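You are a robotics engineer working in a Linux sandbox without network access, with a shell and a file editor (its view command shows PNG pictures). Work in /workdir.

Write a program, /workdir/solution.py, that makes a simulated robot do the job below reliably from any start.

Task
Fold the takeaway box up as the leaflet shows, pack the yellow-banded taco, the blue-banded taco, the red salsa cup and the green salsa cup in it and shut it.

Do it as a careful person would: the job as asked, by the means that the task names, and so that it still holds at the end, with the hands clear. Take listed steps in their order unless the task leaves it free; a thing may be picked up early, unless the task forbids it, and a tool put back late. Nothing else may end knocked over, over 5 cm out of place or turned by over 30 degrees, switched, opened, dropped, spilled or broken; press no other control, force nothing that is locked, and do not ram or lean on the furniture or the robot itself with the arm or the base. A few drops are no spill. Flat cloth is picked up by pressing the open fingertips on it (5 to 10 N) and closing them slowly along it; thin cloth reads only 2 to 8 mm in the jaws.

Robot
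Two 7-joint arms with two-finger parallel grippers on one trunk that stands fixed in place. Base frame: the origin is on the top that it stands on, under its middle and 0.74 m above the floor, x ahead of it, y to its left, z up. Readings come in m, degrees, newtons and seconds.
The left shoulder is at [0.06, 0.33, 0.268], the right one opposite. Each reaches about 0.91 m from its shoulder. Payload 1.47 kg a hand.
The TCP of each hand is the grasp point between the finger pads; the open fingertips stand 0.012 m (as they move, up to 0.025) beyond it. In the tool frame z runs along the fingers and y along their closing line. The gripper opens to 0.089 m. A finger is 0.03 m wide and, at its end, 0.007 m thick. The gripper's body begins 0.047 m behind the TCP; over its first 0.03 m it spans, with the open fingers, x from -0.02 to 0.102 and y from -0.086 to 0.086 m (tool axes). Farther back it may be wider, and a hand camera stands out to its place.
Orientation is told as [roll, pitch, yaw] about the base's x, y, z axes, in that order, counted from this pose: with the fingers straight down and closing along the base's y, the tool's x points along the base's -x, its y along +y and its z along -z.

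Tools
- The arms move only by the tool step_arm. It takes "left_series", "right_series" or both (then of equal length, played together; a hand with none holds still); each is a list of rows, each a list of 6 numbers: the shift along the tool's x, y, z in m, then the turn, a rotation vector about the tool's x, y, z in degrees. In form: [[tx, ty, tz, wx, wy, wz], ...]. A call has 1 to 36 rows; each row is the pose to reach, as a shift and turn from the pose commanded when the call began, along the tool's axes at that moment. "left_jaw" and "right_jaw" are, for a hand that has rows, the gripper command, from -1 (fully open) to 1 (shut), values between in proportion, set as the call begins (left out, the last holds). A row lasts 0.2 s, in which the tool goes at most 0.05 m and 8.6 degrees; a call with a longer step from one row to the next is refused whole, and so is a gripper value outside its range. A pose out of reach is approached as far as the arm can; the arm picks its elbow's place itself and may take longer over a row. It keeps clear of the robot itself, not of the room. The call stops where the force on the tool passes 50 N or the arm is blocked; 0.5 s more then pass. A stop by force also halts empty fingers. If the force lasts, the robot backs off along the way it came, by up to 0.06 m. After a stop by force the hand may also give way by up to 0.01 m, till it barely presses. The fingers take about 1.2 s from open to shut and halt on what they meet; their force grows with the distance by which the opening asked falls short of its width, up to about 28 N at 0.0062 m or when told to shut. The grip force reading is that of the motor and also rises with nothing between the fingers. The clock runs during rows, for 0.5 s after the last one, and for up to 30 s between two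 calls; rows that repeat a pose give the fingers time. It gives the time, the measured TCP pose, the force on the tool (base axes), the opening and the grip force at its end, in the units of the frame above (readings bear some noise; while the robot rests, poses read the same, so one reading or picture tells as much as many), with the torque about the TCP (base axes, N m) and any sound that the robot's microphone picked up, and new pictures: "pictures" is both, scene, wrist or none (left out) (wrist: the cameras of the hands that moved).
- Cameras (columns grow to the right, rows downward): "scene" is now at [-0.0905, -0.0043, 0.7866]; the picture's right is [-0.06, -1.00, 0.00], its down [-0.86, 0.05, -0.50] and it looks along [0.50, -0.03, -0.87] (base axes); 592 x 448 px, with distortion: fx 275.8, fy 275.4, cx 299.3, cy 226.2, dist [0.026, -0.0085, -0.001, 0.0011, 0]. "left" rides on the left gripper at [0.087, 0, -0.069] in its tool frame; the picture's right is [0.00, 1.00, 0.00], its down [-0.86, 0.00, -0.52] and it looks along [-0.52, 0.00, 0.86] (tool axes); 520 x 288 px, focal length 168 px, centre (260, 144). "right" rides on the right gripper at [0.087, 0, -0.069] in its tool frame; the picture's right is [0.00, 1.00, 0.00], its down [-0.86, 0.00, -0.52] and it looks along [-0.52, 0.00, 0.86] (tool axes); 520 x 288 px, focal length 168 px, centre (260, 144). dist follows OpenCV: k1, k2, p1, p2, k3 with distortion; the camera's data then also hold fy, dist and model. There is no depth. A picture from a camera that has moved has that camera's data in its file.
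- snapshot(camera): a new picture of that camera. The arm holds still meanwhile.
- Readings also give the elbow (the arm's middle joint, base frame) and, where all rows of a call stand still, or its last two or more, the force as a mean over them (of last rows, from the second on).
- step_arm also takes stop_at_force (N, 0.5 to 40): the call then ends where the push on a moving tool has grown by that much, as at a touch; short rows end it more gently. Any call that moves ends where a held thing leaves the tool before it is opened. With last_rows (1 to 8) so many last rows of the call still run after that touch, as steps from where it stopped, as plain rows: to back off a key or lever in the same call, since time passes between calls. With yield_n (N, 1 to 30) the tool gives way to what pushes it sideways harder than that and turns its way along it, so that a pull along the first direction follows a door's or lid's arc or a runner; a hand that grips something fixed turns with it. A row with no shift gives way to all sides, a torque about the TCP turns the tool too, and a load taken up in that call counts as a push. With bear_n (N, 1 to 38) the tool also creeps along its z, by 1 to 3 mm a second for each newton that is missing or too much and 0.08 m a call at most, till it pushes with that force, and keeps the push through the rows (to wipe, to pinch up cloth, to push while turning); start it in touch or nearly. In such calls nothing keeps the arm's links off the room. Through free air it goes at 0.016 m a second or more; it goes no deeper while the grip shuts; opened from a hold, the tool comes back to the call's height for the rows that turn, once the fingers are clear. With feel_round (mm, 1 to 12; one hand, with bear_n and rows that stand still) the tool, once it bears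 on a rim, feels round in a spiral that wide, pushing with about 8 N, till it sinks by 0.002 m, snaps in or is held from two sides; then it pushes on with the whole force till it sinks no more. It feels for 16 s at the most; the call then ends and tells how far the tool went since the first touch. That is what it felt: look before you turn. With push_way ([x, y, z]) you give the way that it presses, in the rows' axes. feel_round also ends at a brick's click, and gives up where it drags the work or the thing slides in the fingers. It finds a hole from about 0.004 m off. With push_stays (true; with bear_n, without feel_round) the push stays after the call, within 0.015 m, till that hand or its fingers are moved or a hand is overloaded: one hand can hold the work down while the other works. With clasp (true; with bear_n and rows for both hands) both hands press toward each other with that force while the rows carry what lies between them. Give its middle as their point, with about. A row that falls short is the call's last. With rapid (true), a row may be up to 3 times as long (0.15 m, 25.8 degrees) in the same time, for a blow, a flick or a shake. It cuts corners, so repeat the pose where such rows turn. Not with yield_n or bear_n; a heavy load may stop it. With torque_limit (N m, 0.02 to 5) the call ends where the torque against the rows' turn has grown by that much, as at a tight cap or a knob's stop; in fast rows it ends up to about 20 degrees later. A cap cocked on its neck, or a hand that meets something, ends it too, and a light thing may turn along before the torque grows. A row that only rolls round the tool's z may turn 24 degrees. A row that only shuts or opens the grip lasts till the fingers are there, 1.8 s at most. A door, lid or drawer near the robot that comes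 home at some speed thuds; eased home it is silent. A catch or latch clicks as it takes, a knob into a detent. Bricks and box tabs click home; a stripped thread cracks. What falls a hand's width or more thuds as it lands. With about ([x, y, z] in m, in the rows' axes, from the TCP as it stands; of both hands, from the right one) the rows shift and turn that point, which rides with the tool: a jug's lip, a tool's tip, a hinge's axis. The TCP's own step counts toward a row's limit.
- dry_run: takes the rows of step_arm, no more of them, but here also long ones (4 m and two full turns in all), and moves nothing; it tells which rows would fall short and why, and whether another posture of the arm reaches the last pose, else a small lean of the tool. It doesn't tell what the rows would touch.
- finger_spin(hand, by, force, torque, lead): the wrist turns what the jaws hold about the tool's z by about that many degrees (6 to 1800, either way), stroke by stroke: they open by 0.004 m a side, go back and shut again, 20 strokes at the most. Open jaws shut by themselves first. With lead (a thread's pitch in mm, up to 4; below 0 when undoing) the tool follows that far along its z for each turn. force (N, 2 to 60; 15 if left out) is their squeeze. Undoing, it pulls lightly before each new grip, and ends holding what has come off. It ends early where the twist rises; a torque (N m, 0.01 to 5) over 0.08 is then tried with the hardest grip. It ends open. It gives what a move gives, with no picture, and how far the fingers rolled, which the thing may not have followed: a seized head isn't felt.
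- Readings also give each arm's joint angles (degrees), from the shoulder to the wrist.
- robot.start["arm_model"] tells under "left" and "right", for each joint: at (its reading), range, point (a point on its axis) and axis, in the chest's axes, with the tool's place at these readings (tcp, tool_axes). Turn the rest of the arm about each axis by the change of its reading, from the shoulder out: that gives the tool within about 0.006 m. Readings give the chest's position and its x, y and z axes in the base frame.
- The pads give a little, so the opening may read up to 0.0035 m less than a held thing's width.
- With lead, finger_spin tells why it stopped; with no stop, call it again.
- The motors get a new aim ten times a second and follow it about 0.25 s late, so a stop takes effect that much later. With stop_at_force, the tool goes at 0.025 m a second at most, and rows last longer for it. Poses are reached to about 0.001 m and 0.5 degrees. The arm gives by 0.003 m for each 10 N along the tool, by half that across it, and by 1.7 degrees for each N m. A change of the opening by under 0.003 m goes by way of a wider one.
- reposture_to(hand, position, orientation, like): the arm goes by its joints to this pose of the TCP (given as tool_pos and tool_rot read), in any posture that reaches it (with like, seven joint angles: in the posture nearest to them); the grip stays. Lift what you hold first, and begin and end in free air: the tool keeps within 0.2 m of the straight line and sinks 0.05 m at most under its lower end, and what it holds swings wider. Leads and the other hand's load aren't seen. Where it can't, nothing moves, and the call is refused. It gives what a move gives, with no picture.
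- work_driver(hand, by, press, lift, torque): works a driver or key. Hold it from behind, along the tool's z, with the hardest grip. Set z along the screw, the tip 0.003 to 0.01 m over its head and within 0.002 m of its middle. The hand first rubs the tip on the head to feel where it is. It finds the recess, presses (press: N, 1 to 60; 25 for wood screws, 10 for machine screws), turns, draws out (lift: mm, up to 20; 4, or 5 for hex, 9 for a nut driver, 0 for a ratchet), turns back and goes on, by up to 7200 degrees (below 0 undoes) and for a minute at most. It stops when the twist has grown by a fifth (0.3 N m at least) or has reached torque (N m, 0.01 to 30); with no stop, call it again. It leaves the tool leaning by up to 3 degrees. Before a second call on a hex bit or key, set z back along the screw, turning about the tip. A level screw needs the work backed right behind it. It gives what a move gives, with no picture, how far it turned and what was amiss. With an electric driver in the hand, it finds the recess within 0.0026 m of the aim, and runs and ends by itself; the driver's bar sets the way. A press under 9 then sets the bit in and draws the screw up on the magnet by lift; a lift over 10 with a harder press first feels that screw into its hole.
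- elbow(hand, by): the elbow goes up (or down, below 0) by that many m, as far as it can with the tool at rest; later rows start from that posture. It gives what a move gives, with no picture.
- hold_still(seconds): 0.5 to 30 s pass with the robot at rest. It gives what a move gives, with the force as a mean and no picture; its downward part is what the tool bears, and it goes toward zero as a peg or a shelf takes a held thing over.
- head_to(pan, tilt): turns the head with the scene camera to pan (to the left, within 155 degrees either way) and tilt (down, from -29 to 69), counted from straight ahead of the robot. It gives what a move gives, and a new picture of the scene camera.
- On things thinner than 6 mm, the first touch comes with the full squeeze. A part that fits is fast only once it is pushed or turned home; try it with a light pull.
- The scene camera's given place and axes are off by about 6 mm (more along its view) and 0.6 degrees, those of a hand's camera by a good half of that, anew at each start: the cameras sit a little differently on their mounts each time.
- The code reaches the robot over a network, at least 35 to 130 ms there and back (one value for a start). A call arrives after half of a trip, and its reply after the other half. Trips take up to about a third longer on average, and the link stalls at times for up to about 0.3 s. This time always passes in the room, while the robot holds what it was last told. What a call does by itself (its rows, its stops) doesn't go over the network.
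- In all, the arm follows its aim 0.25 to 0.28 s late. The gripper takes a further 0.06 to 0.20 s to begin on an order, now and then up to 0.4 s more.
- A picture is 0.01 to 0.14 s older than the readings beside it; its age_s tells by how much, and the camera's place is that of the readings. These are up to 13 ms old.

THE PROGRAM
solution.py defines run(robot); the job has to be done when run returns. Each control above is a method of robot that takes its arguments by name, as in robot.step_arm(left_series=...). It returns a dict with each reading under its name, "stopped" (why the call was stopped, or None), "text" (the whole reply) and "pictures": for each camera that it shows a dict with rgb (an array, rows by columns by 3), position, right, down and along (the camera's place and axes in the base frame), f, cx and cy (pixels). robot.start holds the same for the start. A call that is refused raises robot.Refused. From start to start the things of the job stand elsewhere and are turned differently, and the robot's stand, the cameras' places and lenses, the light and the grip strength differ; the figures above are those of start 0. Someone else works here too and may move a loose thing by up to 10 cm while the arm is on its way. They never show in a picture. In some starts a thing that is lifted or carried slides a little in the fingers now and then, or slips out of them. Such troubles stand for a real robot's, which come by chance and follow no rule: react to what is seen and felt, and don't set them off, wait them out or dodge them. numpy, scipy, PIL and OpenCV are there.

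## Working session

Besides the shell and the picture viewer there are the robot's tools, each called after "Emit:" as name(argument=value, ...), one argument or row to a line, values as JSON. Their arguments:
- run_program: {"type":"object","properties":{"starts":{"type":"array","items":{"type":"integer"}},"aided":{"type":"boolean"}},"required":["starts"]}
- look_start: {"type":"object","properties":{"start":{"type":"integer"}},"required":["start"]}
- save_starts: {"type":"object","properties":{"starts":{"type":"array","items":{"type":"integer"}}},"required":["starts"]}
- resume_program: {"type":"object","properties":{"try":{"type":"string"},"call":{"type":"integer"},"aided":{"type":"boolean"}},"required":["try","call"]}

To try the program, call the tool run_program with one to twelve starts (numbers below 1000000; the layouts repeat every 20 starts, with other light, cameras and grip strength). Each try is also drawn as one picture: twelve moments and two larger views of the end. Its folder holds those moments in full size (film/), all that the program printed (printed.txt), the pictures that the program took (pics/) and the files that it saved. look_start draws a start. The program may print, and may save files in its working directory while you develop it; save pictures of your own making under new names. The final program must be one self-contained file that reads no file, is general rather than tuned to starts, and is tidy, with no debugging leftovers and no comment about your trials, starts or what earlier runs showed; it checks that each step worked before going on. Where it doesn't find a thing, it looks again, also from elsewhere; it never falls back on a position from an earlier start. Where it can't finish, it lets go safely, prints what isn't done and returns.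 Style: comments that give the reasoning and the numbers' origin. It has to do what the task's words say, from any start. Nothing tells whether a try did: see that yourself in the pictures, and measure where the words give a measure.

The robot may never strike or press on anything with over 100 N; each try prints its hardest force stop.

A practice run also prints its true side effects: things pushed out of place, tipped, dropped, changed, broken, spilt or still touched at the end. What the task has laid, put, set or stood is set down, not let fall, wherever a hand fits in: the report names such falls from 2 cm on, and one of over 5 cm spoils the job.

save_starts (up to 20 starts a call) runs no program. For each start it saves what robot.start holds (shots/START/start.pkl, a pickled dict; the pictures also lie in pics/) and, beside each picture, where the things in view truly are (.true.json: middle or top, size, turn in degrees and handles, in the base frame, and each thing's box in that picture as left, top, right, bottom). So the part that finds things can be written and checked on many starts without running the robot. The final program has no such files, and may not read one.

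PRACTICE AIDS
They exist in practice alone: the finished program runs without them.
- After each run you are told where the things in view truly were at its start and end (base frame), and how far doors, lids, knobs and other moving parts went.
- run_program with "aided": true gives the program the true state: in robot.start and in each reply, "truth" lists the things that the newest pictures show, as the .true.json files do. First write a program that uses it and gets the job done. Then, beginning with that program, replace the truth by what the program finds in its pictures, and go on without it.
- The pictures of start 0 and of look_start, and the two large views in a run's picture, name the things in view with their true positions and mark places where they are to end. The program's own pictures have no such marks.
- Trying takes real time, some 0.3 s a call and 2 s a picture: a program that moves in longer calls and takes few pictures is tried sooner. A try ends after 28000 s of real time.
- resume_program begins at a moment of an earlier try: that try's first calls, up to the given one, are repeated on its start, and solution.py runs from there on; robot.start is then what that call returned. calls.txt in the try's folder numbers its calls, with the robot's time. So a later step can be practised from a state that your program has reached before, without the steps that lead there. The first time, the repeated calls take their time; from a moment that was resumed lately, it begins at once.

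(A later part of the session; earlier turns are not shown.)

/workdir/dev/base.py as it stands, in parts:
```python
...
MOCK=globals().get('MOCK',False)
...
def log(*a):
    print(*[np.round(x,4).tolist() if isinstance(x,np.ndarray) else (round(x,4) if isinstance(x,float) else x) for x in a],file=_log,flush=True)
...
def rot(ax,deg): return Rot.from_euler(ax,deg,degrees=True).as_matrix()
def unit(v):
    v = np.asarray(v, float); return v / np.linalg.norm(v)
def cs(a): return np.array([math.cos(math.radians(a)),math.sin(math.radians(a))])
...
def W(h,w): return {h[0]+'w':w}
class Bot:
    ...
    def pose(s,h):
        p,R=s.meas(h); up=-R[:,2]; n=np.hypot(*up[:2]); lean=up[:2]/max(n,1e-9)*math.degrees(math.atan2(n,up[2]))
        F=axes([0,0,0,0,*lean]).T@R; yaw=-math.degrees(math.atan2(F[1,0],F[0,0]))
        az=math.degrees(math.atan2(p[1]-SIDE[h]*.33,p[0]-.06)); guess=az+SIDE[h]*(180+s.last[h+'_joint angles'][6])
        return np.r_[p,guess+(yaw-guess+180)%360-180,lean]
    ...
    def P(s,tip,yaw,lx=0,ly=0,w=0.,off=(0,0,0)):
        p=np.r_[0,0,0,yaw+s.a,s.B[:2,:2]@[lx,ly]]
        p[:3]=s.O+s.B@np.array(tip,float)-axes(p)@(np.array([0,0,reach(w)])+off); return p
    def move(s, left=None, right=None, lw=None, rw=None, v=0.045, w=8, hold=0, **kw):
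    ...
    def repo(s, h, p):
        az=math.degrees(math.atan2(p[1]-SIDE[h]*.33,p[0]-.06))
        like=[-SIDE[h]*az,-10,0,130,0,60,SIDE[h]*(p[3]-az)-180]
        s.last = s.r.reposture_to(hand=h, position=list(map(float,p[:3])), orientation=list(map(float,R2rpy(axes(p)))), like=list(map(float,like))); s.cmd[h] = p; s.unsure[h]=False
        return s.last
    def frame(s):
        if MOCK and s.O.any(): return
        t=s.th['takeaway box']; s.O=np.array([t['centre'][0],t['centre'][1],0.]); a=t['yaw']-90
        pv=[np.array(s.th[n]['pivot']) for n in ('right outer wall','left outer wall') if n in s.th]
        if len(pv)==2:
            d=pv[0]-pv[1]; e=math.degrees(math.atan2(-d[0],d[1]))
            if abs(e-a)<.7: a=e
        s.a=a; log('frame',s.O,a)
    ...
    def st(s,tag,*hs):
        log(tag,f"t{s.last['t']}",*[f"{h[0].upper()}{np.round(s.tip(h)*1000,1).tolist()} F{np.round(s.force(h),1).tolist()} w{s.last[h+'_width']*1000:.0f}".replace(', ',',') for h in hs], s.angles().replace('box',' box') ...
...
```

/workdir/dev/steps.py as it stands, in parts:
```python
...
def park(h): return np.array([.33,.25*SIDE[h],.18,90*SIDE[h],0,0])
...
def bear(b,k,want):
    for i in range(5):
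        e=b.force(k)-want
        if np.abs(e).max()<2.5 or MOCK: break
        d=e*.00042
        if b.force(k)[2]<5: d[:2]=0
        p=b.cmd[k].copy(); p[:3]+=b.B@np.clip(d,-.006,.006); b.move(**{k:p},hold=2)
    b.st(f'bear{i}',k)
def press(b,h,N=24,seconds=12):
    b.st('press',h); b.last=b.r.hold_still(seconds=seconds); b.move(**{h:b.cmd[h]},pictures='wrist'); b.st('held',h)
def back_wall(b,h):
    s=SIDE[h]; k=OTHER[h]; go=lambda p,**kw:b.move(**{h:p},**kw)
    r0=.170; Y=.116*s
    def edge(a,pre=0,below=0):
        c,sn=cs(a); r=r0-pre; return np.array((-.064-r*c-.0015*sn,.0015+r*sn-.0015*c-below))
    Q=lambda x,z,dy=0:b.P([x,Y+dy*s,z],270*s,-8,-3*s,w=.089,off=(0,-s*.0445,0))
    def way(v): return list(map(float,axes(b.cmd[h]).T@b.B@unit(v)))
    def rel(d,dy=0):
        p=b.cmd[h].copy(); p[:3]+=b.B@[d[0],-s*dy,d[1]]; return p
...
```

```bash
cd /workdir; for r in 026 027 028 029 030 031 032 033 034 035; do echo "== $r"; grep -E "def Q|Q=lambda" runs/${r}_start9/solution.py | sed -n 2,3p | cut -c1-150; head -9 runs/${r}_start9/log.txt | cut -c1-190; done; cat dev/mock.py
```

```text
== 026
    Q=lambda x,z,dy=0:b.P([x,Y+dy*s,z],270*s,-5,0,w=.089,off=(0,-s*.0445,0))
hold t59.4 L[-19.1,-10.5,5.7] F[-7.4,5.9,27.8] w89 
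neutral t60.4 L[-19.1,-10.3,5.7] F[-1.2,2.1,23.0] w89 
--- open-5 0.005 1 0
push t66.7 R[-187.5,-114.2,3.2] F[-13.7,-2.0,12.9] w89 
4 t68.5 R[-185.4,-116.9,12.9] F[-5.1,-1.4,-0.7] w89 
13 t70.1 R[-181.9,-116.7,39.1] F[-6.2,-1.9,1.1] w89 BW=7 FW=76 FE-=-17 LW-=2 L=6 box=[(0.376,-0.001,0.002,91.0,0)]
--- open-3 0.009 1 0
push t76.4 R[-184.5,-116.9,2.2] F[-11.7,-0.6,3.8] w89 
4 t78.2 R[-182.7,-118.8,11.3] F[-6.5,-2.1,-0.6] w89 
== 027
    Q=lambda x,z,dy=0:b.P([x,Y+dy*s,z],270*s,-5,0,w=.089,off=(0,-s*.0445,0))
    Q=lambda x,z,dy=0:b.P([x,Y+dy*s,z],270*s,-4,0,w=.089,off=(0,-s*.0445,0))
hold t59.5 L[-18.1,-10.4,5.9] F[-6.4,5.6,26.0] w90 
neutral t60.5 L[-18.1,-10.3,5.9] F[-1.2,2.2,23.1] w90 
hover t62.1 R[-195.3,-115.3,7.6] F[0.0,-0.5,-0.2] w89 
down t63.9 L[-18.1,-10.1,5.9] F[-1.0,2.8,23.1] w90 R[-195.3,-115.3,3.8] F[0.4,0.1,1.3] w89 
push t66.5 L[-17.7,-10.0,5.9] F[-0.2,1.6,22.9] w90 R[-189.1,-115.6,3.2] F[-7.0,-2.2,4.3] w89 
s1 t70.2 L[-17.6,-10.0,5.9] F[0.8,1.5,21.8] w90 R[-138.5,-115.7,113.3] F[-1.0,0.1,0.0] w89 FW=76 FE-=-17 LW-=1 FE+=-17 box=[(0.374,-0.001,0.002,90.0,0)]
rel t72.5 R[-199.0,-116.7,6.7] F[-0.3,0.5,0.1] w89 FW=76 FE-=-17 LW-=1 box=[(0.374,-0.001,0.002,90.0,0)]
stroke2 t75.3 L[-17.5,-10.1,6.0] F[1.4,1.0,21.4] w90 R[-148.5,-116.1,91.6] F[-0.4,0.6,-0.2] w89 FW=76 FE-=-17 LW-=1 box=[(0.374,-0.001,0.002,90.0,0)]
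stroke2 t77.3 L[-17.5,-10.1,6.0] F[-0.7,1.6,21.6] w90 R[-44.1,-115.9,152.6] F[0.3,-0.1,-0.6] w89 FW=76 FE-=-17 FE+=-17 box=[(0.374,-0.001,0.002,90.0,0)]
== 028
    Q=lambda x,z,dy=0:b.P([x,Y+dy*s,z],270*s,-5,0,w=.089,off=(0,-s*.0445,0))
    Q=lambda x,z,dy=0:b.P([x,Y+dy*s,z],270*s,-4,0,w=.089,off=(0,-s*.0445,0))
hold t59.4 L[-19.0,-10.4,5.8] F[-8.7,7.4,26.7] w90 
neutral t60.4 L[-19.0,-10.0,5.8] F[0.1,0.7,21.7] w89 
hover t61.9 R[-195.2,-114.8,8.1] F[0.8,0.0,-0.3] w89 
down t63.7 L[-18.9,-9.9,6.0] F[0.3,2.7,20.8] w90 R[-195.0,-114.8,3.1] F[-1.2,-0.7,5.4] w89 
push t66.3 L[-18.9,-9.9,6.0] F[0.7,1.6,20.5] w90 R[-190.4,-112.2,2.4] F[-12.5,-2.1,12.7] w89 
s1 t68.3 L[-18.2,-9.9,5.7] F[1.1,1.6,20.9] w90 R[-185.5,-114.0,39.0] F[-4.5,-2.3,0.6] w89 BW=8 FW=76 FE-=-17 LW-=2 L=6 box=[(0.374,-0.001,0.002,90.0,0)]
s1 t70.7 L[-18.2,-9.9,5.7] F[1.7,1.2,21.3] w90 R[-149.2,-112.5,111.8] F[-0.3,0.6,0.7] w89 BW=3 FW=76 FE-=-17 LW-=1 box=[(0.374,-0.001,0.002,90.0,0)]
rel t73.0 R[-199.1,-116.6,5.8] F[0.4,0.9,-0.2] w89 BW=3 FW=76 FE-=-17 LW-=1 box=[(0.374,-0.001,0.002,90.0,0)]
stroke2 t75.6 L[-16.4,-9.2,5.6] F[4.8,0.9,18.0] w90 R[-150.6,-118.3,90.5] F[-6.6,-6.0,3.3] w89 BW=16 FW=76 FE-=-17 LW-=4 L=28 box=[(0.377,0.0,0.002,91.0,0)]
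== 029
    Q=lambda x,z,dy=0:b.P([x,Y+dy*s,z],270*s,-5,0,w=.089,off=(0,-s*.0445,0))
    Q=lambda x,z,dy=0:b.P([x,Y+dy*s,z],270*s,-4,0,w=.089,off=(0,-s*.0445,0))
hold t59.4 L[-18.4,-10.6,5.8] F[-7.6,6.3,28.2] w89 
neutral t60.4 L[-18.4,-10.4,5.8] F[-1.0,2.1,23.3] w89 
hover t62.0 R[-193.8,-115.0,7.9] F[0.0,0.7,0.8] w89 
down t63.6 L[-18.2,-9.9,5.9] F[1.8,1.3,22.4] w89 R[-193.7,-115.0,4.4] F[0.1,-0.9,0.1] w89 
s1 t70.3 L[-17.7,-10.0,5.9] F[1.7,1.2,21.0] w89 R[-152.3,-110.3,97.6] F[0.8,0.5,0.1] w89 BW=2 FW=76 FE-=-17 LW-=1 box=[(0.374,-0.001,0.002,90.0,0)]
after t70.3 R[-152.3,-110.3,97.6] F[0.8,0.5,0.1] w89 BW=2 FW=76 FE-=-17 LW-=1 box=[(0.374,-0.001,0.002,90.0,0)]
after t72.0 R[-152.4,-110.3,97.7] F[0.4,-0.2,-1.0] w89 
rel t74.3 R[-199.7,-116.2,5.7] F[-0.8,0.7,0.1] w89 BW=2 FW=76 FE-=-17 LW-=1 box=[(0.374,-0.001,0.002,90.0,0)]
hover t75.3 R[-195.4,-116.1,7.1] F[-0.2,0.6,-0.7] w89 
== 030
    Q=lambda x,z,dy=0:b.P([x,Y+dy*s,z],270*s,-5,0,w=.089,off=(0,-s*.0445,0))
start t94.9 LW-=2 FE+=-17 IW+=1 WT+=-1 box=[(0.375,0.0,0.002,91.0,0)]
ear t100.2 R[-59.1,-79.4,43.6] F[0.7,-0.9,0.5] w0 BW=51 BE-=140 LW-=2 L=22 FE+=-17 IW+=1 WT+=-1 box=[(0.375,0.0,0.002,91.0,0)]
rel t103.0 R[-41.0,-147.8,107.8] F[-0.4,0.7,-0.2] w0 BE-=72 LW-=2 FE+=-17 IW+=1 WT+=-1 box=[(0.375,0.0,0.002,91.0,0)]
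look t104.3 BE-=72 LW-=2 FE+=-17 IW+=1 WT+=-1 box=[(0.375,0.0,0.002,91.0,0)]
ear t109.7 R[56.2,-72.9,37.2] F[-0.5,0.1,0.1] w0 FW=66 BE-=72 FE-=156 FE+=-17 IW+=1 WT+=-1 box=[(0.375,0.0,0.002,91.0,0)]
rel t112.1 R[27.4,-149.8,103.0] F[-0.4,-0.2,0.4] w0 BE-=72 FE-=82 FE+=-17 IW+=1 WT+=-1 box=[(0.375,0.0,0.002,91.0,0)]
look t113.1 BE-=72 FE-=82 LW-=1 FE+=-17 IW+=1 WT+=-1 box=[(0.375,0.0,0.002,91.0,0)]
   !! ['stopped in row 4 (right hand): the force on the tool passed its limit at 50 N (the readings are from after the stop); the commanded pose is now the measured one']
   !! ['stopped in row 5 (right hand): the force on the tool passed its limit at 53 N (the readings are from after the stop); the commanded pose is now the measured one']
== 031
    Q=lambda x,z,dy=0:b.P([x,Y+dy*s,z],270*s,-5,0,w=.089,off=(0,-s*.0445,0))
    Q=lambda u,z,lean=0,x=X,w=0.,lx=8:b.P([x,(.0983-u)*s,z],180*s,lx,lean*s,w)
neutral t121.5 L[-12.8,45.0,6.3] F[-1.8,0.7,17.9] w0 
under t123.4 R[57.2,-208.8,-26.8] F[0.6,-0.2,-0.1] w0 BW=50 FW=66 FE-=82 IW-=1 OW-=2 WT-=1 FE+=-17 WT+=-1 box=[(0.375,0.0,0.002,91.0,0)]
up t126.8 L[-12.8,44.9,6.3] F[-1.8,-0.4,17.2] w0 R[10.4,-108.1,102.4] F[-0.0,-0.7,0.0] w0 BW=50 FW=66 BE-=87 FE-=88 IW-=5 OW-=87 WT-=6 WT+=-1 box=[(0.375,0.0,0.002,91.0,0)]
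open t128.1 R[10.0,-121.1,99.4] F[-0.1,-1.0,-0.8] w40 
over t130.7 L[-12.8,44.9,6.3] F[-1.5,-0.6,16.3] w0 R[11.1,-76.9,63.8] F[-1.1,2.5,8.7] w41 BW=54 FW=64 BE-=127 FE-=131 IW-=14 OW-=103 WT-=50 WT+=-1 box=[(0.375,0.0,0.002,91.0,0)]
   !! ['stopped in row 5 (right hand): the force on the tool passed its limit at 50 N (the readings are from after the stop); the commanded pose is now the measured one']
down t132.2 L[-12.7,45.1,6.7] F[0.3,1.3,0.5] w0 R[14.3,-62.8,52.2] F[-0.6,-3.6,8.0] w39 BW=63 FW=63 BE-=153 FE-=153 IW-=11 OW-=109 WT-=69 WT+=-1 box=[(0.376,0.002,0.002,91.0,0)]
   !! ['stopped in row 9 (right hand): the force on the tool passed its limit at 53 N (the readings are from after the stop); the commanded pose is now the measured one']
pinch t134.6 L[-12.1,44.4,10.1] F[-0.1,-0.2,-0.5] w0 R[18.4,-65.7,50.8] F[-0.1,0.4,0.0] w20 BW=47 FW=62 BE-=156 FE-=161 IW-=4 OW-=86 WT-=120 L=20 OW+=1 box=[(0.376,0.028,0.002,93.0,0)]
== 032
    Q=lambda x,z,dy=0:b.P([x,Y+dy*s,z],270*s,-5,0,w=.089,off=(0,-s*.0445,0))
    Q=lambda u,z,lean=0,x=X,w=0.,lx=8:b.P([x,(.0983-u)*s,z],180*s,lx,lean*s,w)
hold t58.4 L[-5.6,171.1,6.2] F[-6.3,1.0,23.8] w89 
over 150 t63.6 R[42.8,-29.2,25.2] F[2.4,-1.2,5.5] w0 FW=144 FE-=-20 FE+=-20 box=[(0.372,0.0,0.002,90.0,0)]
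rel t66.0 R[106.2,-29.3,41.8] F[0.3,-0.3,-0.5] w0 FW=79 FE-=-18 FE+=-18 box=[(0.372,0.0,0.002,90.0,0)]
over 150 t70.2 R[42.8,-29.0,25.4] F[2.6,0.3,5.0] w0 FW=143 FE-=-19 FE+=-19 box=[(0.372,0.0,0.002,90.0,0)]
waited t95.8 R[42.5,-29.0,25.2] F[2.2,0.5,3.8] w0 
rel t98.2 R[105.9,-29.0,40.7] F[0.1,0.5,-0.6] w0 FW=82 FE-=-18 FE+=-18 box=[(0.372,0.0,0.002,90.0,0)]
over 170 t102.3 R[42.7,-28.8,21.3] F[3.9,-4.3,23.5] w0 FW=149 FE-=-28 FE+=-28 IW+=1 box=[(0.372,0.0,0.002,90.0,0)]
rel t104.8 R[106.1,-30.1,41.3] F[-0.4,0.4,-0.1] w0 FW=84 FE-=-17 FE+=-17 IW+=1 WT+=-1 box=[(0.371,-0.001,0.002,90.0,0)]
over 180 t109.0 R[42.6,-28.4,20.0] F[1.3,-6.4,33.6] w0 FW=150 FE-=-30 FE+=-30 IW+=1 WT+=-1 box=[(0.371,-0.001,0.002,90.0,0)]
== 033
    Q=lambda x,z,dy=0:b.P([x,Y+dy*s,z],270*s,-5,0,w=.089,off=(0,-s*.0445,0))
    Q=lambda u,z,lean=0,x=X,w=0.,lx=8:b.P([x,(.0983-u)*s,z],180*s,lx,lean*s,w)
over t28.6 R[45.7,-30.2,31.0] F[3.5,0.4,2.8] w0 FW=134 FE-=-1 FE+=-1 box=[(0.252,0.029,0.002,53.0,0)]
single t30.4 R[110.7,-30.2,35.5] F[-0.4,0.5,-0.7] w0 FW=68 FE-=-1 FE+=-1 box=[(0.252,0.029,0.002,53.0,0)]
over t32.6 R[47.1,-29.6,30.9] F[2.3,0.7,0.9] w0 FW=133 FE-=-1 FE+=-1 box=[(0.252,0.029,0.002,53.0,0)]
single t34.4 R[112.1,-30.0,37.1] F[-0.1,-0.2,0.5] w0 FW=72 FE-=-1 FE+=-1 box=[(0.252,0.029,0.002,53.0,0)]
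over t36.6 R[47.6,-28.9,31.9] F[3.3,0.1,1.0] w0 FW=132 FE-=-1 FE+=-1 box=[(0.252,0.029,0.002,53.0,0)]
single t38.4 R[111.6,-29.9,35.3] F[0.2,0.1,0.8] w0 FW=73 FE-=-1 FE+=-1 box=[(0.252,0.029,0.002,53.0,0)]
4 partial t47.0 R[110.5,-29.0,35.6] F[-0.2,0.5,-0.6] w0 FW=76 FE-=-1 FE+=-1 box=[(0.252,0.029,0.002,53.0,0)]
4 partial t55.6 R[112.3,-30.1,36.1] F[0.2,-0.2,1.1] w0 FW=77 FE-=-1 FE+=-1 box=[(0.252,0.029,0.002,53.0,0)]
4 full t66.3 R[111.0,-30.2,35.4] F[-0.5,0.1,0.0] w0 FW=78 FE-=-1 FE+=-1 box=[(0.252,0.029,0.002,53.0,0)]
== 034
    Q=lambda x,z,dy=0:b.P([x,Y+dy*s,z],270*s,-4,0,w=.089,off=(0,-s*.0445,0))
    def Q(x,z,y=.116,lx=0): return b.P([x,y*s,z],265*s,lx,-s*np.interp(x,[-.2,-.15],[4,0]),off=(0,s*.0045,0))
over t29.1 L[-20.8,-30.3,6.1] F[-6.3,3.9,32.4] w90 R[37.4,-29.1,21.1] F[8.0,-4.8,18.1] w0 FW=150 FE-=-35 FE+=-35 box=[(0.252,0.029,0.002,53.0,0)]
press t31.5 R[34.0,-29.3,13.9] F[0.4,-3.4,24.2] w0 
held t44.9 R[34.3,-29.2,13.9] F[-0.2,0.1,23.0] w0 FW=160 FE-=-76 FE+=-76 box=[(0.252,0.029,0.002,53.0,0)]
rel t47.3 L[-20.5,-30.5,6.1] F[-6.1,3.6,31.4] w90 R[123.1,-34.8,75.9] F[-0.4,-0.0,-0.3] w0 FW=96 FE-=-43 box=[(0.252,0.029,0.002,53.0,0)]
pinch t58.6 R[63.1,-36.0,28.5] F[-0.5,0.4,0.7] w3 
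moved t63.4 R[64.5,-35.2,29.8] F[0.4,-1.1,0.3] w3 
up t66.4 R[64.2,-36.4,149.1] F[0.5,-0.8,0.6] w40 FW=90 FE-=-43 FE+=-43 box=[(0.379,0.0,0.002,90.0,0)]
hold t76.0 L[-19.4,-12.0,6.0] F[-6.6,6.0,24.0] w90 
neutral t77.0 L[-19.4,-11.7,6.0] F[-0.5,2.1,19.9] w90 
== 035
    Q=lambda x,z,dy=0:b.P([x,Y+dy*s,z],270*s,-4,0,w=.089,off=(0,-s*.0445,0))
    def Q(x,z,y=.116,lx=0): return b.P([x,y*s,z],265*s,lx,-s*np.interp(x,[-.2,-.15],[4,0]),off=(0,s*.0045,0))
over t29.1 L[-20.8,-30.3,6.1] F[-6.3,4.0,32.8] w90 R[37.4,-29.1,21.1] F[9.5,-7.2,20.9] w0 FW=150 FE-=-35 FE+=-35 box=[(0.252,0.029,0.002,53.0,0)]
press t29.1 R[37.4,-29.1,21.1] F[9.5,-7.2,20.9] w0 FW=150 FE-=-35 FE+=-35 box=[(0.252,0.029,0.002,53.0,0)]
held t42.5 R[34.8,-29.5,15.7] F[2.7,0.9,7.5] w0 FW=157 FE-=-66 FE+=-66 box=[(0.252,0.029,0.002,53.0,0)]
rel t44.9 L[-20.7,-30.5,6.1] F[-6.2,3.7,32.5] w90 R[125.8,-31.6,78.6] F[-0.1,-0.1,0.2] w0 FW=94 FE-=-36 box=[(0.252,0.029,0.002,53.0,0)]
pinch t56.1 R[64.3,-33.7,30.7] F[-0.0,0.1,-0.2] w3 
moved t60.9 R[64.9,-33.9,30.3] F[0.8,0.0,2.3] w3 
up t64.2 R[66.7,-34.8,150.5] F[-0.3,0.2,0.5] w40 FW=90 FE-=-36 FE+=-36 box=[(0.379,-0.001,0.002,90.0,0)]
hold t73.5 L[-21.9,-10.9,6.1] F[-6.3,5.0,20.2] w89 
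bear3 t77.1 L[-21.9,-10.2,5.8] F[1.9,1.3,30.4] w89 
"""kinematic stand-in: python dev/mock.py start [program]; reports joint ranges and clearances per call"""
import sys,pickle,json,glob,math,copy,os,numpy as np
from scipy.spatial.transform import Rotation as Rot
from scipy.spatial import cKDTree
os.makedirs('/tmp/mock',exist_ok=True)
start=int(sys.argv[1]); src=open(sys.argv[2] if len(sys.argv)>2 else 'solution.py').read()
S=pickle.load(open(f'shots/{start}/start.pkl','rb')); th={}
for f in glob.glob(f'shots/{start}/pics/*.true.json'):
    for t in json.load(open(f))['things']: th[t['name']]=t
basesrc=open('dev/base.py').read()
os.chdir('/tmp/mock'); B={}; exec(basesrc,B); G={'MOCK':True}; exec(src,G)
Kin,rpy2R,R2rpy,reach=B['Kin'],B['rpy2R'],B['R2rpy'],B['reach']
def boxpts(x,y,z,d=.008):
    g=np.stack(np.meshgrid(*[np.linspace(a,b,max(2,int(abs(b-a)/d)+1)) for a,b in (x,y,z)],indexing='ij'),-1)
    m=np.ones(g.shape[:3],bool); m[1:-1,1:-1,1:-1]=False; return g[m]
def cloud(w):
    r=reach(w); P=[]; t=.0245
    for s in (1,-1):
        P.append(boxpts((-.015,.015),(s*w/2,s*(w/2+.006)),(r-.012,r)))
        P.append(boxpts((-.015,.015),(s*w/2,s*(w/2+.014)),(r-.045,r-.012)))
        P.append(boxpts((-.012,.012),(s*w/2,s*(w/2+.042)),(-.075,-.045)))
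    P.append(boxpts((-.025,.025),(-.053,.053),(t-.1,t-.062)))
    P.append(boxpts((-.036,.036),(-.05,.05),(t-.18,t-.1)))
    P.append(boxpts((-.056,-.03),(-.02,.02),(t-.145,t-.107)))
    P.append(boxpts((.073,.112),(-.012,.012),(t-.127,t-.094)))
    P.append(boxpts((.038,.075),(-.005,.005),(t-.15,t-.12)))
    P.append(boxpts((-.036,.036),(-.036,.036),(t-.32,t-.18),.014))
    return np.vstack(P)
def seg(P,a,b):
    t=np.clip((P-a)@(b-a)/((b-a)@(b-a)),0,1); return np.linalg.norm(P-a-t[:,None]*(b-a),axis=1)
class R:
    class Refused(Exception): pass
    def __init__(s):
        s.start=dict(S,truth=list(th.values())); s.k={h:Kin(S,h) for h in ('left','right')}
        s.q={h:np.radians(S[h+'_joint angles']) for h in s.k}; s.w={h:S[h+'_width'] for h in s.k}
        s.c={h:(np.array(S[h+'_tool_pos']),rpy2R(S[h+'_tool_rot'])) for h in s.k}; s.t=0; s.n=0; s.sum={}
    def clear(s):
        C={h:s.c[h][0]+cloud(s.w[h])@s.c[h][1].T for h in s.k}; pts={h:s.k[h].fk(s.q[h])[2] for h in s.k}
        hh=cKDTree(C['left']).query(C['right'])[0].min(); o={'hh':hh}
        fa={h:np.vstack([np.linspace(pts[h][3],pts[h][5],12),np.linspace(pts[h][5],pts[h][6],4)]) for h in s.k}
        o['arms']=min(cKDTree(fa['left']).query(fa['right'])[0].min()-.10,*[cKDTree(fa[a]).query(C[b])[0].min()-.05 for a,b in (('left','right'),('right','left'))])
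        A=np.vstack(list(C.values()))
        o['post']=min(seg(A,np.zeros(3),np.array([-.02,0,.8])).min()-.04,np.linalg.norm(np.maximum(np.abs(A-[.035,0,.05])-[.035,.023,.05],0),axis=1).min())
        o['base']=min(seg(A,np.array([.06,y,0]),np.array([.06,y,.3])).min()-.07 for y in (.33,-.33))
        m=A[:,0]<.405; o['table']=A[m,2].min() if m.any() else 1
        o['jl']=min(np.degrees(np.minimum(s.q[h]-s.k[h].lo,s.k[h].hi-s.q[h])).min() for h in s.k)/1000
        return o
    def rep(s,tag,worst,hs):
        s.n+=1; lim={'hh':.015,'arms':.015,'post':.015,'base':.02,'table':-.009,'jl':.008,'err':None}
        bad={k:round(v*1000) for k,v in worst.items() if (v>.002 if k=='err' else v<lim[k])}
        for k,v in bad.items(): s.sum[(tag,k)]=min(s.sum.get((tag,k),99),v) if k!='err' else v
        if '-v' in sys.argv: print(s.n,f't={s.t:.0f}',tag,'BAD' if bad else '',bad or '',*[(h[0],np.round(s.c[h][0],3).tolist(),np.degrees(s.q[h]).round().astype(int).tolist()) for h in hs])
        r={'stopped':None,'text':'','t':s.t,'pictures':{},'truth':[]}
        for h in s.k:
            r.update({h+'_tool_pos':s.c[h][0].tolist(),h+'_tool_rot':R2rpy(s.c[h][1]).tolist(),h+'_force':[0,0,0],h+'_mean force':[0,0,0],h+'_ft_torque':[0,0,0],h+'_width':s.w[h],h+'_grasp_force':0,h+'_joint angles':np.degrees(s.q[h]).tolist()})
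        return r
    def step_arm(s,**a):
        hs=[h for h in s.k if h+'_series' in a]; c0=dict(s.c); worst={}; n=len(a[hs[0]+'_series']); assert n<=36
        for h in hs:
            if h+'_jaw' in a: s.w[h]=(1-a[h+'_jaw'])/2*.089
        for i in range(n):
            e=0
            for h in hs:
                r=np.array(a[h+'_series'][i]); p,Rm=c0[h]; new=(p+Rm@r[:3],Rm@Rot.from_rotvec(r[3:],degrees=True).as_matrix())
                assert np.linalg.norm(new[0]-s.c[h][0])<=.0501
                s.c[h]=new; s.q[h]=s.k[h].track(s.q[h],s.c[h]); e=max(e,np.linalg.norm(s.k[h].fk(s.q[h])[0]-new[0]))
            if i%2==0 or i==n-1:
                for k,v in s.clear().items(): worst[k]=min(worst.get(k,9),v)
            worst['err']=max(worst.get('err',0),e)
        s.t+=.2*n+.6
        f=sys._getframe(2)
        while f.f_code.co_name in('<lambda>','go','hold_down'): f=f.f_back
        return s.rep(f.f_code.co_name+(':'+str(f.f_lineno) if '-v' in sys.argv or '-l' in sys.argv else ''),worst,hs)
    def reposture_to(s,hand,position,orientation,like=None):
        s.c[hand]=(np.array(position),rpy2R(orientation)); s.q[hand]=s.k[hand].track(np.radians(like),s.c[hand],pull=np.radians(like)); s.t+=3
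        return s.rep('repo',s.clear(),[hand])
    def hold_still(s,seconds): s.t+=seconds; return s.rep('still',{},[])
    def snapshot(s,camera): return {'pictures':{},'truth':[]}
r=R(); G['run'](r); print(start,'calls',r.n,'time',round(r.t),*[f'{t}/{k}={v}' for (t,k),v in r.sum.items()])
```

```bash
cd /workdir; cp dev/steps.py dev/steps_old.py; python - <<'EOF'
s=open('dev/steps.py').read()
i=s.index('def back_wall')
s=s[:i]+'''def lifted(p,dz): return p+[0,0,dz,0,0,0]
def hold(b,k,p,N=20):
    d=unit([.06-p[0],.33*SIDE[k]-p[1]])*.00015*N
    b.move(**{k:lifted(p,.005)},hold=1); b.move(**{k:p+[*d,-N*.00033,0,0,0]},v=.005,hold=1); b.st('hold',k)
    bear(b,k,(0,0,N))
def unhold(b,k,then):
    p=b.pose(k); b.move(**{k:[p,lifted(p,.004)]},v=.006); b.move(**{k:[lifted(p,.05)]+then})
def look(b,**kw):
    b.move(**(kw or {'left':b.cmd['left']}),pictures='both'); b.st('look'); b.frame()
def lid_edge(a,r=.170):
    c,sn=cs(a); return np.array((-.064-r*c-.0015*sn,.0015+r*sn-.0015*c))
def lid_finger(b,s,x,z,y=.116,lx=0,d=.0045): return b.P([x,y*s,z],265*s,lx,0,off=(0,s*d,0))
def raise_lid(b,h,edge_x):
    s=SIDE[h]; k=OTHER[h]; O0=b.O.copy()
    G=lambda z,x=0:b.P([.064+x,.035*s,z],-90*s)
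    b.move(**{k:G(.09),h:lid_finger(b,s,-.2,.15,lx=15)},**W(k,.04),**W(h,0)); b.move(**{k:G(.015)},hold=1); b.move(**{k:G(.015)},**W(k,0),hold=5); b.st('pinch',k)
    b.O[0]=edge_x-.005; tilt=15; c,sn=cs(tilt)
    b.move(**{k:[G(.015),G(.015-.059*sn,.059*(c-1))]},v=.01,hold=1,pictures='both'); b.st('tilted',k)
    e=np.array([.005-.239*c,.239*sn-.005])
    def Q(p,lx): 
        q=p-.026*np.array([cs(lx)[1],cs(lx)[0]]); return lid_finger(b,s,*q,lx=lx,d=.013)
    b.move(**{h:[Q(e+[-.035,.05],10),Q(e+[-.02,0],10),Q(e+[-.012,0],10)]},hold=1,pictures='both'); b.st('behind',k,h)
    b.move(**{h:Q(e+[.012,0],10)},v=.004,stop_at_force=3); b.st('touch',k,h)
    dx=(b.B.T@(b.pose(h)-Q(e,10))[:3])[0]; log('dx',dx)
    b.unsure[k]=False
    A=[22,28,34,41,48,55,62]
    b.move(**{k:[G(.015)]*3,h:[Q(lid_edge(a)+[dx+.004,0],np.interp(a,[20,60],[10,18])) for a in A[:3]]},v=.012,hold=2,pictures='both'); b.st('raised',k,h)
    b.move(**{h:[Q(lid_edge(a)+[dx+.003,0],np.interp(a,[20,60],[10,18])) for a in A[3:]]},v=.02,hold=8,pictures='both'); b.st('raised',k,h)
    b.move(**{h:[Q(lid_edge(a)+[dx-.004,-.005],10) for a in (50,38,26)]+[Q(lid_edge(26)+[-.02,.03],10)]},hold=2,pictures='both'); b.st('rel',k,h)
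    b.O=O0; b.move(**{k:G(.015),h:Q(lid_edge(26)+[-.02,.03],10)},v=.015,hold=1)
    b.move(**{k:G(.015)},**W(k,.04),hold=3); b.move(**{k:G(.1)})
def back_wall(b,h):
    s=SIDE[h]; k=OTHER[h]; go=lambda p,**kw:b.move(**{h:p},**kw)
    def Q(x,z,y=.116,lx=0): return b.P([x,y*s,z],265*s,lx,-s*np.interp(x,[-.2,-.15],[4,0]),off=(0,s*.0045,0))
    H=lambda z:b.P([-.008,-.185*s,z],-270*s,0,-15*s,.089,off=(.015,0,0))
    b.move(**{k:[H(.1),H(.03)],h:Q(-.25,.07)},**W(h,0),**W(k,.089))
    hold(b,k,H(.003),22); look(b)
    def face(a,r):
        c,sn=cs(a); return (-.064-r*c-.0015*sn,.0015+r*sn-.0015*c)
    go([Q(-.25,.03)]+[Q(*(lid_edge(a)-[.0095,.025])) for a in range(18,91,6)],hold=1,pictures='both'); b.st('edge',h)
    go([Q(*face(a,r),lx=l) for a,r,l in ((90,.14,0),(98,.14,-4),(106,.14,-8),(114,.135,-12),(122,.125,-15),(128,.11,-15))],hold=1); b.st('face',h)
    go([Q(*face(a,r),y,l) for a,r,y,l in ((128,.10,.06,-15),(130,.085,.04,-15),(132,.07,.04,-15),(134,.057,.04,-12),(138,.047,.04,-8),(146,.047,.04,-4),(154,.047,.04,0))],hold=2,pictures='both'); b.st('over',k,h)
    press(b,h)
    go([Q(*face(a,r),.04,l) for a,r,l in ((140,.05,-5),(130,.07,-12),(120,.11,-15),(105,.16,-15))]+[Q(-.11,.2,.06,-10),Q(-.11,.2,.2),Q(0,.15,.24)],hold=2,pictures='both'); b.st('rel',k,h)
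    unhold(b,k,[H(.11)])
def side_pose(b,s,u,z,lean,x=.06,lx=15,w=0.): return b.P([x,(.0983-u)*s,z],180*s,lx,lean*s,w,off=(0,-s*w/2,0))
def wait_pose(b,h): return side_pose(b,SIDE[h],-.15,.08,35)
def crease_top(b,h):
    s=SIDE[h]; k=OTHER[h]; go=lambda p,**kw:b.move(**{h:p},**kw)
    H=lambda z,y=.112:b.P([-.003,y*s,z],-180*s,8,-35*s,off=(0,s*.0045,0))
    b.move(**{k:[H(.09,0),H(.03)],h:wait_pose(b,h)},**W(k,0),**W(h,0))
    hold(b,k,H(.003),18); look(b)
    def arc(f):
        c,sn=cs(f); return side_pose(b,s,-.0615-.044*c-.005*sn,.0015+.044*sn-.005*c,50,np.interp(f,[0,60],[.06,.048]))
    go([side_pose(b,s,-.15,-.02,50),side_pose(b,s,-.105,-.02,50)],v=.025,hold=1,pictures='wrist'); b.st('under',k,h)
    go([arc(f) for f in range(-10,116,8)],hold=12,pictures='both'); b.st('creased',k,h)
    go([arc(f) for f in range(100,39,-15)]+[side_pose(b,s,-.14,.03,50),wait_pose(b,h)],hold=1,pictures='both'); b.st('rel',k,h)
    unhold(b,k,[H(.1,0)])
def base_pose(b,k,z): return b.P([-.005,.04*SIDE[k],z],270*SIDE[k],9,12*SIDE[k],off=(.015,0,0))
def fold_ear(b,h,f,top):
    s=SIDE[h]; go=lambda p,**kw:b.move(**{h:p},**kw)
    def at(a,d=.036,z=.032):
        ca,sa=cs(a); p=[f*(.064-d*sa+.006*ca),s*(.095+d*ca+.006*sa),z]
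        ly=np.interp(a,[40,110],[30,0]) if f<0 else 10; lx=np.interp(a,[0,60],[10,22]) if f<0 else 0
        return b.P(p,270*s,lx,ly*s,off=(-.015,0,0))
    go([at(0,.11,.1),at(-50,.12,.09),at(-72,.07,.07),at(-72,.07)],**W(h,0))
    go([at(-55,.045)]+[at(a) for a in np.linspace(-35,top,15)],hold=2,pictures='wrist'); b.st('ear',h)
    go([at(a) for a in np.linspace(top,55,6)]+[at(55,.06,.09)],hold=1,pictures='wrist'); b.st('rel',h)
def fold_side(b,h):
    s=SIDE[h]; k=OTHER[h]; go=lambda p,**kw:b.move(**{h:p},**kw)
    Q=lambda u,z,lean,w=0.:side_pose(b,s,u,z,lean,.012,9,w)
    def arc(a):
        c,sn=cs(a); return side_pose(b,s,-.048*c-.005*sn,.0015+.048*sn-.005*c,np.interp(a,[20,80],[55,46]),np.interp(a,[10,70],[.06,.035]))
    go([wait_pose(b,h),side_pose(b,s,-.14,-.018,55),side_pose(b,s,-.052,-.018,55)],**W(h,0),v=.025,hold=1,pictures='both'); b.st('under',k,h)
    go([arc(a) for a in range(-6,91,8)],hold=8,pictures='both'); b.st('up',k,h)
    w=.046
    go([arc(a) for a in (70,50)]+[Q(-.07,.035,46)],hold=1,pictures='both'); b.st('rel',h)
    go([Q(-.085,.038,46,w)],**W(h,w),hold=2)
    go([Q(-.002,.038,46,w)],v=.015,hold=1,pictures='both'); b.st('in',k,h)
    go([Q(-.002,.036,30,w),Q(-.002,.033,15,w)],w=4,hold=1,pictures='both'); b.st('over',k,h)
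    go([Q(-.002,.031,0,w)],w=4,hold=1,pictures='both'); b.st('down',k,h)
    for w,z in ((.033,.024),(.02,.02)):
        go([Q(-.002,z,0,w)],**W(h,w),hold=3,pictures='both'); b.st('close',k,h)
    go([Q(-.0015,.02,0,.01)],**W(h,0),hold=6,pictures='both'); b.st('pinch',k,h)
    go([Q(-.0015,.02,0,.01)],**W(h,.03),hold=3); go([Q(-.0015,.09,0,.01),wait_pose(b,h)],pictures='both'); b.st('rel',k,h)
'''
open('dev/steps.py','w').write(s)
EOF
cat > dev/e1.py <<'EOF'
def run(robot):
    b=Bot(robot); b.O=np.array([.379,-.001,0]); b.a=0
    if MOCK: b.repo('left',park('left')); b.repo('right',b.P([.065,-.035,.15],-90))
    b.move(right=b.P([-.1,-.17,.17],-200))
    raise_lid(b,'right',.411)
    if not MOCK and b.th['back wall']['now']<15: return
    back_wall(b,'right')
    for h in ('right','left'): crease_top(b,h)
    if not MOCK: return
    for h in ('left','right'):
        k=OTHER[h]
        b.move(**{k:[base_pose(b,k,.1),base_pose(b,k,.03)],h:b.P([0,.2*SIDE[h],.12],270*SIDE[h],0,15*SIDE[h])},**W(k,0)); hold(b,k,base_pose(b,k,.003)); look(b)
        fold_ear(b,h,-1,155); fold_ear(b,h,1,158)
        if h=='left': unhold(b,k,[base_pose(b,k,.1)])
    fold_side(b,'right')
EOF
cat dev/base.py dev/steps.py dev/e1.py > solution.py; python dev/mock.py 9 solution.py -l; python dev/mock.py 9 solution.py -v | grep BAD | cut -c1-250
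```

```text
9 calls 79 time 185 back_wall:217/jl=4 crease_top:228/jl=4 crease_top:229/jl=4 crease_top:230/jl=5 run:270/jl=3 hold:177/jl=2 look:182/jl=2 fold_ear:239/jl=2 fold_ear:240/jl=2 fold_ear:241/jl=2 unhold:180/jl=2 fold_side:247/jl=-5 fold_side:248/jl=-5 fold_side:250/jl=0 fold_side:251/jl=2 fold_side:252/jl=0 fold_side:253/jl=2 fold_side:254/hh=8 fold_side:258/jl=6
25 t=66 back_wall:217 BAD {'jl': 4} ('r', [0.375, -0.241, 0.174], [-88, 63, 117, 145, -53, 82, 146])
32 t=77 crease_top:228 BAD {'jl': 4} ('r', [0.445, -0.223, -0.005], [-89, 114, 78, 124, -67, 77, 33])
33 t=83 crease_top:229 BAD {'jl': 4} ('r', [0.433, -0.169, 0.059], [-84, 113, 84, 131, -66, 74, 44])
34 t=86 crease_top:230 BAD {'jl': 5} ('r', [0.445, -0.263, 0.099], [-84, 100, 96, 126, -59, 88, 44])
46 t=111 run:270 BAD {'jl': 3} ('l', [0.379, 0.205, 0.143], [19, -20, -5, 154, 18, 44, 91]) ('r', [0.378, -0.031, 0.057], [-43, 74, 86, 130, -69, 66, 172])
47 t=112 hold:177 BAD {'jl': 3} ('r', [0.378, -0.031, 0.035], [-42, 75, 83, 130, -72, 64, 172])
48 t=113 hold:177 BAD {'jl': 2} ('r', [0.376, -0.033, 0.023], [-42, 76, 81, 131, -74, 63, 173])
49 t=114 look:182 BAD {'jl': 2} ('l', [0.379, 0.205, 0.143], [19, -20, -5, 154, 18, 44, 91])
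50 t=116 fold_ear:239 BAD {'jl': 2} ('l', [0.25, 0.135, 0.045], [44, -14, -14, 170, 62, 32, 65])
51 t=120 fold_ear:240 BAD {'jl': 2} ('l', [0.345, 0.079, 0.054], [52, 14, -17, 130, 20, 56, 111])
52 t=123 fold_ear:241 BAD {'jl': 2} ('l', [0.368, 0.157, 0.105], [37, 1, -23, 140, 33, 60, 82])
53 t=126 fold_ear:239 BAD {'jl': 2} ('l', [0.511, 0.129, 0.053], [39, 20, -18, 125, 27, 35, 90])
54 t=130 fold_ear:240 BAD {'jl': 2} ('l', [0.424, 0.082, 0.053], [47, 10, -15, 139, 24, 28, 102])
55 t=132 fold_ear:241 BAD {'jl': 2} ('l', [0.397, 0.152, 0.111], [44, -9, -20, 149, 11, 36, 106])
56 t=133 unhold:180 BAD {'jl': 2} ('r', [0.376, -0.033, 0.027], [-43, 75, 82, 131, -73, 63, 172])
57 t=135 unhold:180 BAD {'jl': 3} ('r', [0.378, -0.031, 0.127], [-45, 71, 96, 129, -61, 72, 171])
58 t=137 run:270 BAD {'jl': 7} ('l', [0.378, 0.029, 0.057], [51, 12, -12, 135, 30, 37, 104]) ('r', [0.379, -0.207, 0.143], [-86, 81, 108, 148, -63, 78, 153])
63 t=146 fold_ear:240 BAD {'jl': 6} ('r', [0.345, -0.081, 0.054], [-42, 75, 87, 126, -58, 83, 169])
64 t=149 fold_ear:241 BAD {'jl': 6} ('r', [0.368, -0.159, 0.105], [-73, 86, 95, 137, -54, 79, 151])
66 t=156 fold_ear:240 BAD {'jl': 5} ('r', [0.424, -0.084, 0.053], [-52, 76, 88, 133, -79, 69, 170])
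67 t=158 fold_ear:241 BAD {'jl': 5} ('r', [0.397, -0.154, 0.111], [-70, 75, 100, 143, -70, 75, 163])
68 t=163 fold_side:247 BAD {'jl': -5} ('r', [0.444, -0.171, -0.005], [-87, 123, 77, 124, -72, 76, 36])
69 t=168 fold_side:248 BAD {'jl': -5} ('r', [0.42, -0.122, 0.066], [-77, 117, 86, 133, -73, 76, 54])
70 t=170 fold_side:250 BAD {'jl': 0} ('r', [0.394, -0.187, 0.052], [-96, 116, 80, 142, -75, 78, 46])
71 t=171 fold_side:251 BAD {'jl': 2} ('r', [0.396, -0.185, 0.07], [-95, 116, 84, 142, -73, 78, 48])
72 t=173 fold_side:252 BAD {'jl': 0} ('r', [0.396, -0.102, 0.07], [-81, 118, 83, 142, -82, 72, 58])
73 t=175 fold_side:253 BAD {'jl': 2} ('r', [0.395, -0.085, 0.061], [-55, 99, 95, 133, -82, 87, 79])
74 t=177 fold_side:254 BAD {'hh': 8} ('r', [0.395, -0.078, 0.054], [-42, 91, 95, 126, -79, 95, 85])
79 t=185 fold_side:258 BAD {'jl': 6} ('r', [0.445, -0.263, 0.099], [-82, 112, 101, 125, -66, 98, 48])
```

Emit:
resume_program(
  try="035_start9",
  call=27,
  aided=true,
)

```text
start 9: the program ran to its end; ended at 93 s after 13 calls; force stops 0; side effects: none; picture: runs/039_start9/film.png
truly, at the start (base frame, m): takeaway box middle [0.252, 0.03, 0.002], turned 53.0 degrees; yellow-banded taco middle [0.269, -0.341, 0.014], turned 116.0 degrees; takeaway box inside top [0.248, 0.032, 0.003], turned 53.0 degrees; blue-banded taco middle [0.076, -0.187, 0.014], turned 151.0 degrees; red salsa cup middle [0.239, 0.415, 0.015], turned 137.0 degrees; green salsa cup middle [0.327, 0.348, 0.015], turned 154.0 degrees; takeaway box front wall middle [0.326, -0.026, 0.002], turned to 0.0 degrees (shut 90.0, open 0.0); takeaway box right front ear middle [0.399, 0.074, 0.002], turned to -0.0 degrees (shut 90.0, open 0.0); takeaway box right inner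 wall middle [0.367, 0.183, 0.002], turned to 0.0 degrees (shut 90.0, open 0.0); takeaway box left front ear middle [0.251, -0.124, 0.002], turned to -0.0 degrees (shut 90.0, open 0.0); takeaway box right wall top middle [0.348, 0.158, 0.002], turned to 0.0 degrees (shut 90.0, open 0.0); takeaway box right outer wall middle [0.328, 0.132, 0.002], turned to 0.0 degrees (shut 90.0, open 0.0); takeaway box right back ear middle [0.252, 0.184, 0.002], turned to 0.0 degrees (shut 90.0, open 0.0); takeaway box right lid wing middle [0.168, 0.228, 0.002], turned to 0.0 degrees (shut 90.0, open 0.0); takeaway box left outer wall middle [0.175, -0.072, 0.002], turned to 0.0 degrees (shut 90.0, open 0.0); takeaway box left wall top middle [0.156, -0.098, 0.002], turned to 0.0 degrees (shut 90.0, open 0.0)
truly, at the end (base frame, m): takeaway box middle [0.379, -0.002, 0.002], turned 90.0 degrees; takeaway box inside top [0.375, -0.002, 0.003], turned 90.0 degrees; blue-banded taco middle [0.076, -0.187, 0.014], turned 151.0 degrees; red salsa cup middle [0.239, 0.415, 0.015], turned 137.0 degrees; green salsa cup middle [0.327, 0.348, 0.015], turned 154.0 degrees; takeaway box front wall middle [0.443, -0.002, 0.03], turned to 90.5 degrees (shut 90.0, open 0.0); takeaway box left lid wing middle [0.199, -0.111, 0.029], turned to 1.4 degrees (shut 90.0, open 0.0); takeaway box tuck flap middle [0.12, -0.003, 0.064], turned to 0.0 degrees (shut 90.0, open 0.0); takeaway box left front ear middle [0.46, -0.12, 0.029], turned to -36.3 degrees (shut 90.0, open 0.0); takeaway box lid middle [0.2, -0.003, 0.028], turned to 25.3 degrees (shut 90.0, open 0.0); takeaway box left outer wall middle [0.379, -0.13, 0.002], turned to 0.2 degrees (shut 90.0, open 0.0); takeaway box right front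 ear middle [0.459, 0.116, 0.029], turned to -36.3 degrees (shut 90.0, open 0.0); takeaway box left back ear middle [0.287, -0.126, 0.002], turned to 0.1 degrees (shut 90.0, open 0.0); takeaway box back wall middle [0.285, -0.002, 0.002], turned to -0.9 degrees (shut 90.0, open 0.0); takeaway box right outer wall middle [0.378, 0.125, 0.002], turned to 0.0 degrees (shut 90.0, open 0.0); takeaway box right wall top middle [0.378, 0.158, 0.002], turned to -0.0 degrees (shut 90.0, open 0.0)
truly, parts that move: takeaway box front wall turns from 90 (shut) to 0 (open) degrees: 0 at the start, 0 to 103 on the way, 90.5 at the end; takeaway box right front ear turns from 90 (shut) to 0 (open) degrees: -0 at the start, -36.3 to -0 on the way, -36.3 at the end; takeaway box right inner wall turns from 90 (shut) to 0 (open) degrees: 0 at the start, 0 to 0 on the way, -0 at the end; takeaway box left front ear turns from 90 (shut) to 0 (open) degrees: -0 at the start, -36.3 to -0 on the way, -36.3 at the end; takeaway box right wall top turns from 90 (shut) to 0 (open) degrees: 0 at the start, 0 to 0 on the way, -0 at the end; takeaway box right outer wall turns from 90 (shut) to 0 (open) degrees: 0 at the start, 0 to 0 on the way, 0 at the end; takeaway box right back ear turns from 90 (shut) to 0 (open) degrees: 0 at the start, 0 to 0 on the way, 0 at the end; takeaway box right lid wing turns from 90 (shut) to 0 (open) degrees: 0 at the start, 0 to 0 on the way, 0 at the end
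```

```bash
cd /workdir; cat $(ls -d runs/* | tail -1)/log.txt | cut -c1-230
```

```text
pinch t74.9 L[65.5,-33.5,14.1] F[0.0,-0.0,0.1] w3 
tilted t76.7 L[64.9,-34.5,-0.8] F[0.7,1.1,0.4] w3 BW=-1 FW=103 FE-=-36 FE+=-36 box=[(0.408,-0.002,0.001,90.0,13)]
behind t78.5 L[64.9,-34.6,-0.6] F[0.4,0.2,1.1] w3 R[-256.7,-114.9,34.1] F[0.3,0.9,-0.1] w0 BW=-1 FW=103 FE-=-36 FE+=-36 box=[(0.408,-0.002,0.001,90.0,13)]
   !! ["stopped in row 6 (right hand): the force on the tool changed by as much as was asked; the commanded pose now lies on the row's line, as far along as the tool got"]
touch t80.3 L[66.7,-33.5,-0.2] F[0.1,-0.5,-0.1] w3 R[-239.5,-115.5,33.4] F[-1.3,0.0,0.7] w0 
dx 0.0035
raised t82.5 L[67.7,-32.4,14.1] F[6.0,0.5,0.2] w3 R[-217.9,-118.6,73.7] F[-6.2,-1.0,1.8] w0 BW=14 FW=91 FE-=-36 LW-=8 L=23 FE+=-36 box=[(0.409,-0.001,0.002,91.0,0)]
raised t86.4 L[63.9,-34.4,13.6] F[2.0,0.1,0.1] w3 R[-157.8,-117.8,130.8] F[-2.2,-0.2,1.0] w0 BW=12 FW=96 FE-=-36 LW-=7 L=59 FE+=-36 box=[(0.406,-0.002,0.008,90.0,6)]
rel t88.4 L[63.4,-34.3,14.1] F[-0.5,-0.3,0.6] w3 R[-253.0,-115.7,79.2] F[-0.8,-0.6,0.7] w0 FW=90 FE-=-36 LW-=1 L=26 FE+=-36 box=[(0.405,-0.002,0.002,90.0,0)]
```

```bash
cd /workdir; python - <<'EOF'
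s=open('dev/steps.py').read()
i=s.index('def raise_lid'); j=s.index('def back_wall')
s=s[:i]+'''def shift(b,h,xc,yc):
    s=SIDE[h]; go=lambda p,**kw:b.move(**{h:p},**kw)
    G=lambda z:b.P([.065,.02*s,z],270*s)
    go(G(.08),**W(h,.04)); go(G(.03),hold=1); go(G(.03),**W(h,0),hold=5); b.st('pinch',h)
    O0=b.O.copy(); a0=b.a; path=[]
    for f in np.linspace(0,1,5)[1:]:
        b.O=O0+(np.array([xc,yc,0])-O0)*f; b.a=a0*(1-f); path.append(G(.03))
    go(path,v=.015,hold=1)
    go(G(.03),**W(h,.04),hold=3); go(G(.10),pictures='both'); b.st('up',h)
def raise_lid(b,h,edge_x):
    s=SIDE[h]; k=OTHER[h]; w=.05; Xe=edge_x-b.O[0]
    H=lambda z:b.P([Xe,-.01*s,z],-270*s,w=w)
    b.move(**{k:[H(.1),H(.04)],h:lid_finger(b,s,-.2,.15,lx=10)},**W(k,w),**W(h,0))
    hold(b,k,H(.003),24); flat=b.cmd[k].copy(); pivot=np.array([edge_x,flat[1],0])
    def rock(a):
        p=flat.copy(); p[:3]=pivot+rot('y',a)@(flat[:3]-pivot); p[4]+=a; return p
    tilt=18; c,sn=cs(tilt)
    b.move(**{k:[rock(a) for a in (6,12,tilt)]},w=3,hold=1,pictures='both'); b.st('tilted',k)
    e=np.array([Xe-(.234+Xe)*c,(.234+Xe)*sn-.005])
    def Q(p,lx=0): return lid_finger(b,s,*(p-[0,.028]),lx=lx,d=.013)
    b.move(**{h:[Q(e+[-.03,.05]),Q(e+[-.02,0]),Q(e+[-.012,0])]},hold=1,pictures='both'); b.st('behind',k,h)
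    b.move(**{h:Q(e+[.012,0])},v=.004,stop_at_force=2.5); b.st('touch',k,h)
    dx=(b.B.T@(b.pose(h)-Q(e))[:3])[0]; log('dx',dx)
    b.cmd[k]=rock(tilt); b.unsure[k]=False
    b.move(**{k:[rock(a) for a in (12,6,0,0)],h:[Q(e+[dx+.002,.003]),Q(e+[dx+.004,.006])]+[Q(lid_edge(a)+[dx+.001,0]) for a in (27,32)]},w=3,hold=2,pictures='both'); b.st('raised',k,h)
    b.move(**{h:[Q(lid_edge(a)+[dx,0]) for a in range(38,69,6)]},v=.02,hold=12,pictures='both'); b.st('raised',k,h)
    b.move(**{h:[Q(lid_edge(a)+[dx-.004,-.002]) for a in (55,42,30,20)]+[Q(lid_edge(20)+[-.01,.05])]},hold=2,pictures='both'); b.st('rel',k,h)
    unhold(b,k,[H(.1)])
'''+s[j:]
open('dev/steps.py','w').write(s)
s=open('dev/e1.py').read()
s=s.replace("""    raise_lid(b,'right',.411)
""","""    shift(b,'left',.421,0); b.frame()
    raise_lid(b,'right',.411)
    look(b); shift(b,'left',.380,0); b.frame()
""")
open('dev/e1.py','w').write(s)
EOF
cat dev/base.py dev/steps.py dev/e1.py > solution.py; python dev/mock.py 9 solution.py -v | grep BAD | grep -v "{'jl': -\?[0-9]*}" | cut -c1-250
```

```text
86 t=194 fold_side:263 BAD {'hh': 8} ('r', [0.396, -0.077, 0.054], [51, 13, -16, 132, 13, 44, 25])
```

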